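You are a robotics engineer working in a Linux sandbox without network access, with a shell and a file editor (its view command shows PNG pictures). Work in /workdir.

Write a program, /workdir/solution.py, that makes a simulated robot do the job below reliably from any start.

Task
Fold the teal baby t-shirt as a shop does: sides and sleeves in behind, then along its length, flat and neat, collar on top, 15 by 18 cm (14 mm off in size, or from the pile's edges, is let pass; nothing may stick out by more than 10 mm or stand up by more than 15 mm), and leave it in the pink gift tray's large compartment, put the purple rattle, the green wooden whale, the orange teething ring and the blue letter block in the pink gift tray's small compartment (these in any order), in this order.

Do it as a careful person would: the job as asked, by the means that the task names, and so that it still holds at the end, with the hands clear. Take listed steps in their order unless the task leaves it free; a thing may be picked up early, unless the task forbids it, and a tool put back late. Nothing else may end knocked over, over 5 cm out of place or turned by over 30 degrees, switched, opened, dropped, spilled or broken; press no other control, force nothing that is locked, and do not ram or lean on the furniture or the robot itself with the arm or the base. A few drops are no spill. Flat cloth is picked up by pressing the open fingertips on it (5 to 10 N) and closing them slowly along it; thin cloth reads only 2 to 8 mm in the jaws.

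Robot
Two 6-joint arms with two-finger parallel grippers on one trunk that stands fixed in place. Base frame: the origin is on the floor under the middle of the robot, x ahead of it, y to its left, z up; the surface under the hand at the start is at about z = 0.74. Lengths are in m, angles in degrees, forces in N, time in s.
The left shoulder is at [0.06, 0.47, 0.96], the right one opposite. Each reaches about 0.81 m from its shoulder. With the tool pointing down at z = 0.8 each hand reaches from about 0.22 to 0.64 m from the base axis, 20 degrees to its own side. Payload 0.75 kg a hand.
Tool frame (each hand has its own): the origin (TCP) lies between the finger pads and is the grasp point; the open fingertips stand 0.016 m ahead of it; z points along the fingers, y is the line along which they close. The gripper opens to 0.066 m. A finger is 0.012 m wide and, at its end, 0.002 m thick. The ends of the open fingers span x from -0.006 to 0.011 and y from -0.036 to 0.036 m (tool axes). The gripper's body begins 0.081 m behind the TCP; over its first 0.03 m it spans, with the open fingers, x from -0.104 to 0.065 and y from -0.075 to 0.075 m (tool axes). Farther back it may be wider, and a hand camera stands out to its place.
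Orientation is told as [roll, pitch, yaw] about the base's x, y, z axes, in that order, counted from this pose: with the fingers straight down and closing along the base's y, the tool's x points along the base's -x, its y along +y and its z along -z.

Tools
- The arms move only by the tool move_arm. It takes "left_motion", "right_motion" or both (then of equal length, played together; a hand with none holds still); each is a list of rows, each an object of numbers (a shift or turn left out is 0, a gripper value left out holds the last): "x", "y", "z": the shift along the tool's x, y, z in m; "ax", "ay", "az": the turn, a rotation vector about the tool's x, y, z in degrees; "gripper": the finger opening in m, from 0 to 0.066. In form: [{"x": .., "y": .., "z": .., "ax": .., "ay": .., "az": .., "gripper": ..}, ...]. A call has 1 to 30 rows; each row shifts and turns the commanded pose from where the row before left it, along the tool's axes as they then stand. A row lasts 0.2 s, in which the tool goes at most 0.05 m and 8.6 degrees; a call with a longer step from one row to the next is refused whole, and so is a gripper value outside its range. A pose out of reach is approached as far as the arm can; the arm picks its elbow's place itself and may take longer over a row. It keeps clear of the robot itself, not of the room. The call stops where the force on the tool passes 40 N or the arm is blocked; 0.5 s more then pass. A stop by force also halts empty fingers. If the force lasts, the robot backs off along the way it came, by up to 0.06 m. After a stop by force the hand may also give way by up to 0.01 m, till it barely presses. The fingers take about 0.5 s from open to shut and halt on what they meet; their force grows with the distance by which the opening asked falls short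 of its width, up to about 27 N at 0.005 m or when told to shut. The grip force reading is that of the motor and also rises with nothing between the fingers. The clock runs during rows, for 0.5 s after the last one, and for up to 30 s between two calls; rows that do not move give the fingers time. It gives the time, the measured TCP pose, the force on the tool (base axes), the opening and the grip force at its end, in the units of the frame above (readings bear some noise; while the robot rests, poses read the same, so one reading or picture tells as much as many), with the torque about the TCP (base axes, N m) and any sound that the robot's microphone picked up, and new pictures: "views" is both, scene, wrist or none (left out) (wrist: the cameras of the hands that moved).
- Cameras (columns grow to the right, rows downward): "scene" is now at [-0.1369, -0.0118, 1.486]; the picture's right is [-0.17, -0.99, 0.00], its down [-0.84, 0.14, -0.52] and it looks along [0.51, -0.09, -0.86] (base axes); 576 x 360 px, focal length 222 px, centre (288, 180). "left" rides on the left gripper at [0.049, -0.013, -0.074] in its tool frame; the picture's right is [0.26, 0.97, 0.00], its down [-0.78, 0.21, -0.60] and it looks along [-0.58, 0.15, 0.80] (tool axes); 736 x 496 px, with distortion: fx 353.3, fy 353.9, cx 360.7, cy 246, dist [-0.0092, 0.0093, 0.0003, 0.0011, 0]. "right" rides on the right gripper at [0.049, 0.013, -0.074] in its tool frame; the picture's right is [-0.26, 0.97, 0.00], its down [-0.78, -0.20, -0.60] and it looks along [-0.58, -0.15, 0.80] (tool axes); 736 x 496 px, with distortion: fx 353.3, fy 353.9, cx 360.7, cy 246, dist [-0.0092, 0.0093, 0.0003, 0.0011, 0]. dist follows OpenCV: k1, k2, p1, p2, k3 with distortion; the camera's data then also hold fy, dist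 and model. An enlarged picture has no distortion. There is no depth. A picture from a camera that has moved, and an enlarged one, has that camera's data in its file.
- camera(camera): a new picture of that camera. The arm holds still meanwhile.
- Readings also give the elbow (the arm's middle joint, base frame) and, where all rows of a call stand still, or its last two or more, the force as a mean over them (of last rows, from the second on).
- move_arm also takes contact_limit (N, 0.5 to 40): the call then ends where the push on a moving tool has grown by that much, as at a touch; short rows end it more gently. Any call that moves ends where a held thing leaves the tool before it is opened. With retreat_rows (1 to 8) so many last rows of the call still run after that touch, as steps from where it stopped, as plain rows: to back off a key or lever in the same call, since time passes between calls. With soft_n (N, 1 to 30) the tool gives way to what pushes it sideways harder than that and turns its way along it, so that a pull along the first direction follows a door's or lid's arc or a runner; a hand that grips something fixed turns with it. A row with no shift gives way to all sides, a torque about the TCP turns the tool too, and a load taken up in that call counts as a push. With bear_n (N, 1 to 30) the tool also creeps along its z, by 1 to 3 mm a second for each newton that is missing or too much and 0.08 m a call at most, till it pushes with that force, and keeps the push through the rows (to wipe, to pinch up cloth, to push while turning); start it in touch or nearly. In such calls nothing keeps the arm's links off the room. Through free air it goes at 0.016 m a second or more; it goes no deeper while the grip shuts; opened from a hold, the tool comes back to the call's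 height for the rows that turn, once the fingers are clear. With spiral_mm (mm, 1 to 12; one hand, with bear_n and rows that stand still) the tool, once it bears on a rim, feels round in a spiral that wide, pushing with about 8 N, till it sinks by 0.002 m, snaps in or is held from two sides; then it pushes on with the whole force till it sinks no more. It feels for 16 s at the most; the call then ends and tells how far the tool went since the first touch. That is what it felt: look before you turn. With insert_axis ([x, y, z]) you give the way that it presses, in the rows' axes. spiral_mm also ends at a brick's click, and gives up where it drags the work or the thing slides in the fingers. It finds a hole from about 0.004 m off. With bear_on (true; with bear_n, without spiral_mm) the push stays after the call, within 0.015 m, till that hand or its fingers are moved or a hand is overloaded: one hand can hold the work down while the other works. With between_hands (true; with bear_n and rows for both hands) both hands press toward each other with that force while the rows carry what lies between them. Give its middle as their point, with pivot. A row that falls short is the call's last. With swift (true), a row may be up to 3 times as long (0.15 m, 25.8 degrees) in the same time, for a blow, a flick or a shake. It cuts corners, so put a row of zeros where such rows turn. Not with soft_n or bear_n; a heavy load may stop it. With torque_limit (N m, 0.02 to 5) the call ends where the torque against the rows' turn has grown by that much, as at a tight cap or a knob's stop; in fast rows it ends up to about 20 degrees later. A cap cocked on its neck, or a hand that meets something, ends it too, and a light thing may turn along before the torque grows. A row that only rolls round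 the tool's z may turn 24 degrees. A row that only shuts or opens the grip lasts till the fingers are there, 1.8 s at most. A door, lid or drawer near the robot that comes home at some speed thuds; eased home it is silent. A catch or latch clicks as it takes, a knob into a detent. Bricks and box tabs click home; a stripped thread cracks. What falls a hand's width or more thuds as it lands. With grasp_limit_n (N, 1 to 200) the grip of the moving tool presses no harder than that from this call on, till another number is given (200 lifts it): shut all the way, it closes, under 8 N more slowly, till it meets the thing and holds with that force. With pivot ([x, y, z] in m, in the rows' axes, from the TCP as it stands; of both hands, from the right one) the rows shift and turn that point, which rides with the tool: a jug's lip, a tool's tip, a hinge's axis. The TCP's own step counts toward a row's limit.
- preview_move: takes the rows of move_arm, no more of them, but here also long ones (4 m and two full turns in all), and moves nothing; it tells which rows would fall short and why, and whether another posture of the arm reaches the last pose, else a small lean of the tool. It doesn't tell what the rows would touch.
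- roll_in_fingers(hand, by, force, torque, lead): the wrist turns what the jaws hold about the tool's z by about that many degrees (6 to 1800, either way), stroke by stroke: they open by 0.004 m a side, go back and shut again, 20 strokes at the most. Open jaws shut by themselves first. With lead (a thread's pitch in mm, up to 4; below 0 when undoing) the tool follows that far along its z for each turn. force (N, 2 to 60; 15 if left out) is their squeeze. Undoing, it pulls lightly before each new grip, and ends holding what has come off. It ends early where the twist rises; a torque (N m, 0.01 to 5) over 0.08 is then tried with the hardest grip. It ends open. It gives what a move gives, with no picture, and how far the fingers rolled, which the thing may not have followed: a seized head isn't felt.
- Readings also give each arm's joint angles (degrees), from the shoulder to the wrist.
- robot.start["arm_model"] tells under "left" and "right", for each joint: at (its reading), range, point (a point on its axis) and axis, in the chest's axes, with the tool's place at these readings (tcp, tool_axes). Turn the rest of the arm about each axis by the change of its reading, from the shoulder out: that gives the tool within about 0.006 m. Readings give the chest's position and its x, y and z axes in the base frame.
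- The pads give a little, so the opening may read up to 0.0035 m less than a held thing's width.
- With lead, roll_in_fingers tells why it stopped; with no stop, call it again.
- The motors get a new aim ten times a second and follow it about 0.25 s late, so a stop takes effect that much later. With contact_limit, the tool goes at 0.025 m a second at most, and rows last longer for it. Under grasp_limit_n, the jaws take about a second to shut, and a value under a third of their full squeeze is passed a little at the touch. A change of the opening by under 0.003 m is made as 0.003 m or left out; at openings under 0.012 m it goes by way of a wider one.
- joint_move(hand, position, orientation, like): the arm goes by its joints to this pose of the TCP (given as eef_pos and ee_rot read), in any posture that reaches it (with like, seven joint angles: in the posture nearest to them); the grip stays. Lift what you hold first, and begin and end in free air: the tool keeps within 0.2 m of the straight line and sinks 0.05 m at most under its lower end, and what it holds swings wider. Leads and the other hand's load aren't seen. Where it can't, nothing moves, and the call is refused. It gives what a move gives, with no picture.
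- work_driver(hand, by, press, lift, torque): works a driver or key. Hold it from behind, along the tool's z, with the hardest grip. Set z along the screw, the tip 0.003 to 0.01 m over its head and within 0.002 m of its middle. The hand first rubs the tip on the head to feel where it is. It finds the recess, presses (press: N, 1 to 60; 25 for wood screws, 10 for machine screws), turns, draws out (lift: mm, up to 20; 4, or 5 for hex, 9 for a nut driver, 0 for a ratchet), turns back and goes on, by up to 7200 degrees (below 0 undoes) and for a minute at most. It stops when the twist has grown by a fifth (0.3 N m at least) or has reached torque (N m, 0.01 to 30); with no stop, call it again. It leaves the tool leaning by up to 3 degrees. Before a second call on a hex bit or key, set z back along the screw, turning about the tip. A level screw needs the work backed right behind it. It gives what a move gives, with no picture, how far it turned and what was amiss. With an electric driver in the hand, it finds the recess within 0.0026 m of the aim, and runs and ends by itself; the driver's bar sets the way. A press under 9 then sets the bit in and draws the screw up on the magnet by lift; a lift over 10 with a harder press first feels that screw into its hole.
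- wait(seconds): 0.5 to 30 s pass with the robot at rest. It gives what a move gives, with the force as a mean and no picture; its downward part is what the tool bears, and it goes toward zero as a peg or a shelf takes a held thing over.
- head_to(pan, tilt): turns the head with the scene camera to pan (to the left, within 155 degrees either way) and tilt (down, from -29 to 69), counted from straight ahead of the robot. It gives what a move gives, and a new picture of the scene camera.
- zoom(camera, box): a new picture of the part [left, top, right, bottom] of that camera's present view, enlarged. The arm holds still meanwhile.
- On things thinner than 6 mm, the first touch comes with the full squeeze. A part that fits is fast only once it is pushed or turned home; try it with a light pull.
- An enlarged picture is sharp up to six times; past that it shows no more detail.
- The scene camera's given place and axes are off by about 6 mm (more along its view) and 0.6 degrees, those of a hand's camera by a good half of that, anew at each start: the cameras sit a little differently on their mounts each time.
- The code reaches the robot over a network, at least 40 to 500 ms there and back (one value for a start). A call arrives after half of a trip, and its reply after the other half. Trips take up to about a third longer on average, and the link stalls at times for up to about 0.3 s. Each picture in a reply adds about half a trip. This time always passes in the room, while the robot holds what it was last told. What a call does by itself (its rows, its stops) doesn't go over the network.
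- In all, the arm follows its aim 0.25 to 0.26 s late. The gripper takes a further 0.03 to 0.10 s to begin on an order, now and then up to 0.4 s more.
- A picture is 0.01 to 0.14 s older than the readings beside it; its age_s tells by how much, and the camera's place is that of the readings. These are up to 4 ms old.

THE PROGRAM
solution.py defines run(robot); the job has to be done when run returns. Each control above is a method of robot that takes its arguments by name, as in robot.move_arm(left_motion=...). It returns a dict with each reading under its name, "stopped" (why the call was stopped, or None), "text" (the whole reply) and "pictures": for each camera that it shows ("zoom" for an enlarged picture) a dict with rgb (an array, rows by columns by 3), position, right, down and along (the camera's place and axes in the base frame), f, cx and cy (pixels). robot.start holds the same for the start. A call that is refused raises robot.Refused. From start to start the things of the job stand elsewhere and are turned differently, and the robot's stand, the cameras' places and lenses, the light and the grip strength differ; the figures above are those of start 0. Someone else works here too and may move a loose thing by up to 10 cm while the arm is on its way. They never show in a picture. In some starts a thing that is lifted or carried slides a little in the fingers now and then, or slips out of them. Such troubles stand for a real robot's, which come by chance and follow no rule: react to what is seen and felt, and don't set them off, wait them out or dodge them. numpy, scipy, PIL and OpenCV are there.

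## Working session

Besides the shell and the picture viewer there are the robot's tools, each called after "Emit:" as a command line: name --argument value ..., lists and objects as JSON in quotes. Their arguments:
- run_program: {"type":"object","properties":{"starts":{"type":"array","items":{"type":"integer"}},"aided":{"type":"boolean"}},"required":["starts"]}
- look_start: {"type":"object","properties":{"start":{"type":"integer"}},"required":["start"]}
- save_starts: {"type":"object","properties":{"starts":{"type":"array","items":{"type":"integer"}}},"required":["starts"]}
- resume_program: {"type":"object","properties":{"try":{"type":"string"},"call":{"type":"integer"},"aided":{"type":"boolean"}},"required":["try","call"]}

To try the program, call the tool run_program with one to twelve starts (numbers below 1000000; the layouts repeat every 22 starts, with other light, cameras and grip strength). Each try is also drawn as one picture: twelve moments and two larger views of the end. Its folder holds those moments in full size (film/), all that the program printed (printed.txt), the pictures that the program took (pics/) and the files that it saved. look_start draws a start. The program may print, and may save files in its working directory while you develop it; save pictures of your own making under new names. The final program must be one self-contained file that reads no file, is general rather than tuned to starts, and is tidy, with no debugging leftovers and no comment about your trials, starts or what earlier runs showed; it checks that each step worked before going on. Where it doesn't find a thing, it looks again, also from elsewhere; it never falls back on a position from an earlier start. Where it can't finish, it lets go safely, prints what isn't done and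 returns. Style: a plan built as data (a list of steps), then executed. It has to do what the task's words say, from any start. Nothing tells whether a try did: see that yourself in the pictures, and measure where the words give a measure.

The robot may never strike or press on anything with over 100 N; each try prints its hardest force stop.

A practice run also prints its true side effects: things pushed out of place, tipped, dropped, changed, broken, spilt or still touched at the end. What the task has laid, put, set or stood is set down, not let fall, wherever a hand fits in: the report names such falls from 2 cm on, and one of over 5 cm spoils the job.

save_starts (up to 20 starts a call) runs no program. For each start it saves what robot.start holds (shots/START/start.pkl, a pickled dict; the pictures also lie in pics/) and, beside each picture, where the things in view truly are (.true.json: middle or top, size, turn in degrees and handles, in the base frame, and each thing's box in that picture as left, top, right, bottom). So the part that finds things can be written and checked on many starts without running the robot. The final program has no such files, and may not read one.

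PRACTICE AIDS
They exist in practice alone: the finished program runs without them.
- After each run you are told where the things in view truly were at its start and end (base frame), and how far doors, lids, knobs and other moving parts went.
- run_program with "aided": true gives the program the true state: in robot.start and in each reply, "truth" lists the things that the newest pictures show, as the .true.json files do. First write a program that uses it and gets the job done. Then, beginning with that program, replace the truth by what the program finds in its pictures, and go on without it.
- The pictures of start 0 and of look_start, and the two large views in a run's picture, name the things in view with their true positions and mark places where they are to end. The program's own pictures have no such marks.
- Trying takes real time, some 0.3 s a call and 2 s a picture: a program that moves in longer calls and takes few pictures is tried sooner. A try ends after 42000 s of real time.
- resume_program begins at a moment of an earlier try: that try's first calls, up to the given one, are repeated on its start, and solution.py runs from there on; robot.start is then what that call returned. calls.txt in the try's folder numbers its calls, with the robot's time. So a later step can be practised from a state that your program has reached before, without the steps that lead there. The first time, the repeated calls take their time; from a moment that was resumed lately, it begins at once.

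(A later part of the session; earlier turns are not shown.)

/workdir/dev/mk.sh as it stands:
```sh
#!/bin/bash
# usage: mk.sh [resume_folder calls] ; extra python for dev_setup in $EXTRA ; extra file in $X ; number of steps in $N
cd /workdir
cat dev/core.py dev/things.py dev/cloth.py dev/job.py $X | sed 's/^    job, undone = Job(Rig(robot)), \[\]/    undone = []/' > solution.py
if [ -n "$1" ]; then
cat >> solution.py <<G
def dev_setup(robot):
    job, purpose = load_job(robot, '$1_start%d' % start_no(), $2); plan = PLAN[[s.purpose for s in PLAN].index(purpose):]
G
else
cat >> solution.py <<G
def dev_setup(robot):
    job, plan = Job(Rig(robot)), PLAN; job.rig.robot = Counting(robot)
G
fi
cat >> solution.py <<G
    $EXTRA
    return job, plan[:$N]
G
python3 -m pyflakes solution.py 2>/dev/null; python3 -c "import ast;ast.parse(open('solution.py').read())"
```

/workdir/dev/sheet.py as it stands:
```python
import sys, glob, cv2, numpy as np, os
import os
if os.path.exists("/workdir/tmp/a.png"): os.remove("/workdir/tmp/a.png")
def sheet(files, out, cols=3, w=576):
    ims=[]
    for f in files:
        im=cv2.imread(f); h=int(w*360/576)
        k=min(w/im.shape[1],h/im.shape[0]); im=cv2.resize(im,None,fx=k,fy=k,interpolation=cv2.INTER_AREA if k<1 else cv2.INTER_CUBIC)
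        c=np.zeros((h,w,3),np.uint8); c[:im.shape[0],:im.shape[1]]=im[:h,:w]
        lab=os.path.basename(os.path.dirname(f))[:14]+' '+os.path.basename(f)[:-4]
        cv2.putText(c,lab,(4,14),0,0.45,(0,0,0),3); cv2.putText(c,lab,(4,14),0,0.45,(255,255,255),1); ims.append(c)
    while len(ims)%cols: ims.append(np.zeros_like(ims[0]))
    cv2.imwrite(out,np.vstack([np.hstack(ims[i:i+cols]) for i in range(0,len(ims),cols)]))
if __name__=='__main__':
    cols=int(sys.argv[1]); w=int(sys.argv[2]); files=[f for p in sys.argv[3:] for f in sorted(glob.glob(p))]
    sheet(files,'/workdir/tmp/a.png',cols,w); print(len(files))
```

```bash
cd /workdir && P=runs/044_start27166/pics; ls $P | grep png | sed -n 30,60p | tr '\n' ' '; python3 dev/sheet.py 3 620 $P/075_zoom.png $P/085_zoom.png $P/086_zoom.png $P/090_zoom.png $P/101_zoom.png $P/102_zoom.png 2>&1 | tail -2; grep -n "dbg" dev/core.py dev/cloth.py dev/job.py | head -60
```

```text
057_zoom.png 059_zoom.png 060_zoom.png 061_zoom.png 062_zoom.png 063_zoom.png 064_zoom.png 065_zoom.png 066_zoom.png 067_zoom.png 082_zoom.png 087_zoom.png 100_zoom.png 101_zoom.png 106_zoom.png 119_zoom.png 120_zoom.png 134_zoom.png 139_zoom.png 147_zoom.png 157_zoom.png 158_zoom.png 172_zoom.png 173_zoom.png 178_zoom.png 185_zoom.png 194_zoom.png 195_zoom.png 199_zoom.png 206_zoom.png 214_zoom.png 1
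dev/core.py:14:import time, os, pickle  #dbg
dev/core.py:84:    def __repr__(self): return 'Frame(%.4f, %.4f, %.1f)' % (*self.origin[:2], self.angle)  #dbg
dev/core.py:346:        self.t0 = time.time(); self.count = 0; self.trace = []; self.truth = robot.start.get('truth')  #dbg
dev/core.py:383:            self.log_move(paths)  #dbg
dev/core.py:409:            self.log_move([hand])  #dbg
dev/core.py:463:        self.truth = reply.get('truth') or self.truth  #dbg
dev/core.py:505:        self.note('calib', shirt, np.round(agreement, 2), [len(r) for r in rays], '\n ', np.round(state[3:9] * ([1000] * 3 + [57.3] * 3), 1), *[np.round(a.errors * ([57.3] * 6 + [1000] * 3 + [57.3] * 3), 1) for a in self.arms.values()])  #dbg
dev/core.py:507:#dbg{
dev/core.py:533:#dbg}
dev/core.py:536:#dbg{
dev/core.py:539:#dbg}
dev/cloth.py:81:    for h in grasps: rig.snap_hand('press', h)  #dbg
dev/cloth.py:87:    for h in grasps: rig.snap_hand('shut', h)  #dbg
dev/cloth.py:154:        rig.keep(view, 'shirt')  #dbg
dev/cloth.py:161:        rig.note('shirt', shirt, round(share, 2))  #dbg
dev/cloth.py:173:    rig.keep(view, 'follow'); rig.note('follow', shirt, len(points), 'moved', np.round(guess.local(shirt.at(0.17, 0)) * 1000 - (170, 0)), round(shirt.angle - guess.angle, 1))  #dbg
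dev/cloth.py:185:    rig.keep(view, 'fold')  #dbg
dev/cloth.py:196:    rig.note('fold', side, shirt, len(points), None if line is None else (np.round(np.polyval(line, [0.03, 0.24]), 4), np.round([u[on_fold].min(), u[on_fold].max()], 2)))  #dbg
dev/job.py:70:        job.rig.keep(view, 'tray'); job.rig.note('tray', tray, round(share, 2), job.rig.thing('large compartment'))  #dbg
dev/job.py:80:    job.rig.keep(view, 'ftray'); job.rig.note('ftray', tray, round(share, 2), 'was', job.tray)  #dbg
dev/job.py:194:    rig.note('wanted', wanted, 'miss', [np.round([m @ shirt.u * 1000, m @ shirt.v * side * 1000]) for m in [pose[0] - rig.where(h)[0] for h, pose in ends(0).items()]])  #dbg
dev/job.py:204:    job.rig.shirt_truth(job.shirt)  #dbg
dev/job.py:231:    rig.note('skew', skew, roll)  #dbg
dev/job.py:248:    rig.snap('laid', shirt.at(0.27, 0), 0.4); rig.shirt_truth(shirt)  #dbg
dev/job.py:263:            job.rig.keep(view, 'pack'); job.rig.note('pack', job.pack, 'len %.3f' % length); job.rig.shirt_truth(job.pack)  #dbg
dev/job.py:305:        rig.snap('half' if way is TO_THE_RIM else 'rim', job.tray.at(-0.06, 0, 0.05), 0.45); rig.shirt_truth(job.tray)  #dbg
dev/job.py:309:    rig.snap('in', tray.at(0, 0), 0.4); rig.shirt_truth(tray)  #dbg
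dev/job.py:321:    job.rig.keep(view, 'done'); job.rig.shirt_truth(tray)  #dbg
dev/job.py:328:    job.rig.note('in tray', _, np.round(outline.min(0), 3), np.round(outline.max(0), 3))  #dbg
dev/job.py:340:    job.rig.note('bulges', np.round(middle * 1000), {hand: (round(reach.max() * 1000), round(u[reach > reach.max() - 0.003].mean() * 1000)) for hand, reach in reaches.items()})  #dbg
dev/job.py:362:    rig.snap('sq', tray.at(0, 0), 0.35); rig.shirt_truth(tray)  #dbg
dev/job.py:386:#dbg{
dev/job.py:393:#dbg}
dev/job.py:430:            rig.keep(view, toy.name.split()[-1]); rig.note(toy.name, job.toys[toy], rig.thing(toy.name))  #dbg
dev/job.py:496:        rig.keep(view, 'hover'); rig.note('hover', frame, round(share, 2))  #dbg
dev/job.py:504:    rig.note('grip lean', rig.lean(axes), 'roll %.0f' % np.degrees(axes[2, 1]))  #dbg
dev/job.py:515:    rig.snap_hand('held', 'left')  #dbg
dev/job.py:528:    rig.snap('over', pose[0], 0.3)  #dbg
dev/job.py:543:    rig.snap_hand('down', 'left')  #dbg
dev/job.py:584:    job.rig.keep(view, 'stowed'); job.rig.note(job.rig.thing(toy.name))  #dbg
dev/job.py:672:        job.rig.note('FAILED', repr(trouble))  #dbg
dev/job.py:679:        job.rig.note('STEP', step.purpose, job.attempt); save_job(job, step.purpose)  #dbg
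dev/job.py:690:    job, PLAN = dev_setup(robot)  #dbg
dev/job.py:696:#dbg{
dev/job.py:726:#dbg}
```

```bash
cd /workdir && X=dev/x0.py N=4 EXTRA='pass' dev/mk.sh; sed -n 505,540p dev/core.py; sed -n 70,92p dev/cloth.py
```

```text
        self.note('calib', shirt, np.round(agreement, 2), [len(r) for r in rays], '\n ', np.round(state[3:9] * ([1000] * 3 + [57.3] * 3), 1), *[np.round(a.errors * ([57.3] * 6 + [1000] * 3 + [57.3] * 3), 1) for a in self.arms.values()])  #dbg
        return agreement
#dbg{
    def note(self, *a):
        with open('log.txt', 'a') as f: print('#', *a, file=f)
    def log_move(self, hs):
        import inspect
        names = [f.function for f in inspect.stack(0)[2:6] if f.function not in ('play', 'go', 'jaws', '<lambda>')]
        o = '%-9s w%.0f t%.1f' % (names[0][:9], time.time()-self.t0, self.reply['time'])
        for h in hs:
            a = self.arms[h]; p, R = self.where(h)
            o += ' | %s %s e%s r%s F%s o%.1f g%.0f' % (h[0], np.round(p*1000).astype(int), np.round((p-a.aim[0])*1000).astype(int), np.round(np.degrees(rotvec(R@a.aim[1].T))).astype(int), np.round(self.force(h)).astype(int), self.opening(h)*1000, self.reply[h+'_grasp_force'])
        extra = [l for l in self.reply['text'].split('\n') if not l.startswith(('left_', 'right_', 'time', 'chest', 'head', 'left joints', 'right joints'))]
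        with open('log.txt', 'a') as f: print(o, self.reply['stopped'] or '', *[e[:200] for e in extra if not self.reply['stopped']], file=f)
        with open('trace.pkl', 'ab') as f: pickle.dump((names[0], {k: v for k, v in self.reply.items() if k not in ('pictures', 'truth')}, {h: (a.command, a.aim, a.trim, a.errors) for h, a in self.arms.items()}, self.scene_errors), f)
    def keep(self, view, tag):
        self.count += 1; cv2.imwrite('d%03d_%s.jpg' % (self.count, tag), view.rgb[..., ::-1], [cv2.IMWRITE_JPEG_QUALITY, 95])
        with open('views.pkl', 'ab') as f: pickle.dump((self.count, tag, {k: (v.name if k == 'arm' and v else v) for k, v in view.__dict__.items() if k != 'rgb'}), f)
        return view
    def snap(self, tag, point, width=0.55): return self.keep(self.look(point, width), tag)
    def snap_hand(self, tag, hand): return self.keep(self.look_with(hand), tag + '_' + hand[0])
    def shirt_truth(self, frame):
        t = self.thing('shirt')
        if t: self.note('truth top %.3f' % t['top_z'], 'corners', *[np.round(frame.local(p) * 1000).astype(int) for p in t['corners']], 'own', *[np.round([*frame.local(p) * 1000, p[2] * 1000 - 740]).astype(int) for p in t['own_corners']], 'neck', np.round(frame.local(t['neck']) * 1000).astype(int))
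    def lean(self, R): return round(float(np.degrees(np.arccos(np.clip(-R[2, 2], -1, 1)))))
    def thing(self, name):
        for t in self.truth or []:
            if t['name'].endswith(name): return t
#dbg}


#dbg{
def start_no(): return int(os.getcwd().split('start')[-1].split('_')[0])
def run_no(): return int(os.path.basename(os.getcwd()).split('_')[0])
#dbg}
    withdraw(rig, list(spots))


def pinch(rig, grasps, width, force, confirm):
    """Pinch up an edge with each hand, {hand: (point for the inner finger, outward direction, tool axes)}.

    Before the fingers touch, confirm() has a last look at the work."""
    poses = {hand: (point + out * width / 2, axes) for hand, (point, out, axes) in grasps.items()}
    lower(rig, poses, [0.036, 0.02, 0.009], width)
    confirm()
    press(rig, poses, force)
    for h in grasps: rig.snap_hand('press', h)  #dbg
    for _ in range(3):
        start = max(map(rig.opening, grasps))
        if not rig.jaws(grasps, [*np.arange(start - 0.005, 0.008, -0.005), 0.0, 0.0], may_stop=True):
            break
    ease_off(rig, poses)
    for h in grasps: rig.snap_hand('shut', h)  #dbg
    check_hold(rig, grasps)


def check_hold(rig, hands):
    for hand in hands:
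```

Emit:
run_program --starts '[27166]' --aided true

```text
start 27166: the program ran to its end; ended at 111 s after 93 calls; force stops 0; side effects: none; picture: runs/045_start27166/film.png
truly, at the start (base frame, m): pink gift tray's large compartment top [0.354, -0.32, 0.744], turned -90.0 degrees; teal baby t-shirt middle [0.457, 0.067, 0.742], its own corners (two of the hem, then the upper outer ends) [[0.275, -0.069, 0.742], [0.274, 0.2, 0.744], [0.543, 0.276, 0.743], [0.546, -0.142, 0.743]], the middle of its top edge [0.617, 0.068, 0.742], 100% lying open; purple rattle middle [0.266, 0.363, 0.756], turned -81.0 degrees; pink gift tray's small compartment top [0.521, -0.321, 0.744], turned -90.0 degrees; green wooden whale middle [0.532, 0.34, 0.75], turned -61.0 degrees; orange teething ring middle [0.437, 0.326, 0.748], turned 159.0 degrees; blue letter block middle [0.364, 0.496, 0.758], turned 36.0 degrees; pink gift tray middle [0.412, -0.32, 0.765], turned -90.0 degrees
truly, at the end (base frame, m): pink gift tray's large compartment top [0.362, -0.346, 0.744], turned -90.0 degrees; teal baby t-shirt middle [0.482, -0.023, 0.744], its own corners (two of the hem, then the upper outer ends) [[0.354, -0.191, 0.742], [0.304, -0.048, 0.762], [0.561, -0.014, 0.76], [0.629, -0.162, 0.742]], the middle of its top edge [0.621, 0.06, 0.742], 79% lying open; purple rattle middle [0.266, 0.363, 0.756], turned -81.0 degrees; pink gift tray's small compartment top [0.529, -0.345, 0.744], turned -90.0 degrees; green wooden whale middle [0.532, 0.34, 0.75], turned -61.0 degrees; orange teething ring middle [0.437, 0.326, 0.748], turned 159.0 degrees; blue letter block middle [0.364, 0.496, 0.758], turned 36.0 degrees; pink gift tray middle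 [0.421, -0.345, 0.765], turned -90.0 degrees; blue marble box middle [0.29, -0.705, 0.758], turned -85.0 degrees; green puzzle box middle [0.39, -0.705, 0.758], turned -93.0 degrees; orange jacks box middle [0.49, -0.715, 0.755], turned -83.0 degrees; red domino box middle [0.295, -0.825, 0.757], turned -87.0 degrees; yellow crayon box middle [0.395, -0.825, 0.751], turned -94.0 degrees
All steps are done.
```

```bash
cd /workdir && cp dev/final_044.py solution.py; R=runs/045_start27166; grep -n "" $R/log.txt | tail -32 | cut -c1-230; ls $R/*.jpg | tr '\n' ' '; python3 dev/sheet.py 2 736 $R/d*press* $R/d*shut*
```

```text
49:lower     w43 t58.2 | l [464 159 789] e[ 4 -1  5] r[ 0 -1  0] F[ 2 -1  4] o66.0 g0 | r [461 -19 786] e[0 1 2] r[0 0 0] F[-10 -12   2] o65.7 g0 
50:lower     w44 t59.1 | l [462 161 768] e[2 1 2] r[ 0 -1  0] F[ 2 -2  3] o66.0 g0 | r [464 -16 771] e[2 4 5] r[1 0 0] F[1 1 3] o65.7 g0 
51:lower     w45 t60.2 | l [461 161 755] e[ 1  1 -1] r[0 0 0] F[0 0 3] o66.0 g0 | r [462 -18 757] e[0 1 1] r[1 0 0] F[2 2 2] o65.7 g0 
52:press     w52 t62.0 | l [461 160 744] e[ 3 -2  4] r[-1 -1  0] F[-4  3 10] o65.9 g0 | r [462 -18 745] e[3 4 7] r[ 1 -1  0] F[ 4  5 10] o65.7 g0 
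53:press     w61 t63.2 | l [461 160 744] e[ 6 -4 11] r[-1 -2  0] F[ 5 -2 17] o65.9 g0 | r [462 -18 745] e[ 6  8 15] r[ 2 -2  0] F[ 4  4 15] o65.7 g0 
54:slide     w77 t65.6 | l [461  94 744] e[13  5 12] r[-1 -2  1] F[-7 10 17] o65.5 g0 | r [508 -70 745] e[-6 20 14] r[ 2 -2  1] F[ 2  7 13] o65.3 g0 
55:slide     w84 t66.7 | l [456  84 744] e[16  6 12] r[-1 -2  2] F[-6  9 16] o65.6 g0 | r [521 -82 745] e[-6 19 14] r[ 2 -1  1] F[-11  -5  15] o65.3 g0 
56:ease_off  w91 t68.1 | l [455  88 752] e[ -1   4 -11] r[1 1 0] F[-4  3 -3] o66.0 g0 | r [518 -83 751] e[ -3  -1 -12] r[0 1 0] F[-4 -4 -2] o65.7 g0 
57:withdraw  w93 t69.6 | l [455  89 832] e[ -1   5 -18] r[2 1 0] F[ 1 -1 -5] o66.0 g0 | r [518 -83 835] e[ -3   0 -15] r[0 1 0] F[11  9 -3] o65.7 g0 
58:withdraw  w94 t71.0 | l [457 225 872] e[ 1  0 -8] r[0 1 0] F[10 -6  0] o66.0 g0 
59:park      w95 t74.0 | l [304 459 969] e[ 4 -1 -1] r[0 0 0] F[ 7 -1  0] o66.0 g0 | r [ 302 -456  966] e[ 2  4 -4] r[1 0 0] F[6 0 1] o65.7 g0 
60:# shirt Frame(0.3081, -0.0715, 21.0) 1.0
61:lower     w97 t78.5 | r [279  60 782] e[1 1 4] r[0 0 0] F[ -5 -15   1] o25.3 g0 | l [457 192 783] e[ 3 -1  5] r[0 0 0] F[0 1 3] o25.4 g0 
62:lower     w98 t79.5 | r [279  61 768] e[2 2 6] r[1 0 0] F[0 2 3] o25.3 g0 | l [456 192 764] e[2 0 2] r[0 0 0] F[ 1 -1  3] o25.4 g0 
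63:lower     w99 t80.5 | r [278  59 750] e[ 1  0 -1] r[0 0 0] F[ 1 -1  3] o25.3 g0 | l [455 193 751] e[1 0 0] r[0 0 0] F[0 0 3] o25.4 g0 
64:# follow Frame(0.3078, -0.0704, 20.8) 764 moved [0. 1.] -0.2
65:press     w106 t82.0 | r [278  59 745] e[3 2 8] r[ 1 -1  0] F[ -5 -15  12] o24.2 g0 | l [455 192 744] e[ 4 -2  6] r[-1 -1  0] F[-3  2 16] o26.0 g1 
66:press     w112 t83.0 | r [278  59 745] e[ 5  4 11] r[ 1 -1  0] F[ -4 -15  14] o24.1 g0 
67:pinch     w156 t89.9 | r [277  61 744] e[ 3  6 10] r[ 2 -1  0] F[ 1  3 13] o6.6 g3 | l [456 192 744] e[ 4 -2  5] r[-1 -1  0] F[-3  2 14] o2.3 g26 
68:ease_off  w164 t91.0 | r [278  63 761] e[ 2  2 -1] r[0 0 0] F[ -5 -11   0] o1.5 g23 | l [451 196 749] e[ -5   4 -12] r[1 1 0] F[-1  0 -6] o2.3 g26 
69:carry_ove w190 t95.5 | r [315 -32 781] e[1 5 7] r[1 0 0] F[0 0 4] o1.4 g22 | l [531  18 768] e[ 2  5 -1] r[1 0 1] F[-10  12   3] o2.3 g26 
70:# fold 1 Frame(0.2992, -0.0609, 21.0) 546 (array([0.0664, 0.071 ]), array([0.02, 0.29]))
71:# wanted [0.062 0.072] miss [array([-7., -3.]), array([-8., -9.])]
72:fold_side w196 t96.5 | r [311 -34 777] e[2 4 3] r[0 0 0] F[3 4 2] o1.4 g22 | l [529  11 768] e[ 2  4 -1] r[1 0 0] F[-10  12   2] o2.3 g26 
73:settle    w201 t97.4 | l [529   6 769] e[ 1 -1  0] r[0 0 0] F[-9 12  2] o2.3 g26 | r [308 -38 773] e[-1 -1 -1] r[0 0 0] F[ 5  5 -2] o1.4 g22 
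74:fold_side w207 t98.4 | r [310 -35 765] e[1 2 7] r[1 0 0] F[1 2 2] o1.4 g22 | l [528   6 754] e[ 0 -1  1] r[1 0 0] F[-10  12   5] o2.3 g26 
75:fold_side w242 t104.4 | l [529   6 753] e[ 1 -1  0] r[0 0 0] F[-9 11  3] o16.3 g0 | r [310 -36 764] e[0 1 6] r[1 0 0] F[1 1 3] o16.4 g0 
76:withdraw  w250 t106.0 | l [528  12 826] e[  1   5 -24] r[2 1 0] F[ 3 -2 -4] o16.3 g0 | r [308 -38 839] e[ -2  -1 -11] r[-1  1  0] F[ 0  0 -6] o16.4 g0 
77:withdraw  w251 t107.4 | r [ 313 -174  878] e[ 3  3 -2] r[1 0 0] F[ 6  5 -4] o16.4 g0 
78:park      w252 t110.8 | l [303 460 971] e[3 0 1] r[ 0 -1  0] F[6 0 1] o16.3 g0 | r [ 298 -456  964] e[-2  4 -6] r[2 1 0] F[ 1  1 -6] o16.4 g0 
79:# fold 1 Frame(0.2980, -0.0620, 21.5) 464 (array([0.0681, 0.0711]), array([0.02, 0.31]))
80:# truth top 0.762 corners [   5 -141] [ 271 -214] [340  65] [ 4 63] own [   5 -141    2] [11 11 22] [262 -52  20] [ 271 -214    2] neck [345  -5]
runs/045_start27166/d001_shirt.jpg runs/045_start27166/d002_tray.jpg runs/045_start27166/d003_tray.jpg runs/045_start27166/d004_ftray.jpg runs/045_start27166/d005_tray.jpg runs/045_start27166/d006_tray.jpg runs/045_start27166/d007_rattle.jpg runs/045_start27166/d008_whale.jpg runs/045_start27166/d009_ring.jpg runs/045_start27166/d010_block.jpg runs/045_start27166/d011_rattle.jpg runs/045_start27166/d012_whale.jpg runs/045_start27166/d013_ring.jpg runs/045_start27166/d014_block.jpg runs/045_start27166/d015_shirt.jpg runs/045_start27166/d016_shirt.jpg runs/045_start27166/d017_follow.jpg runs/045_start27166/d018_press_r.jpg runs/045_start27166/d019_press_l.jpg runs/045_start27166/d020_shut_r.jpg runs/045_start27166/d021_shut_l.jpg runs/045_start27166/d022_fold.jpg runs/045_start27166/d023_fold.jpg 4
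```

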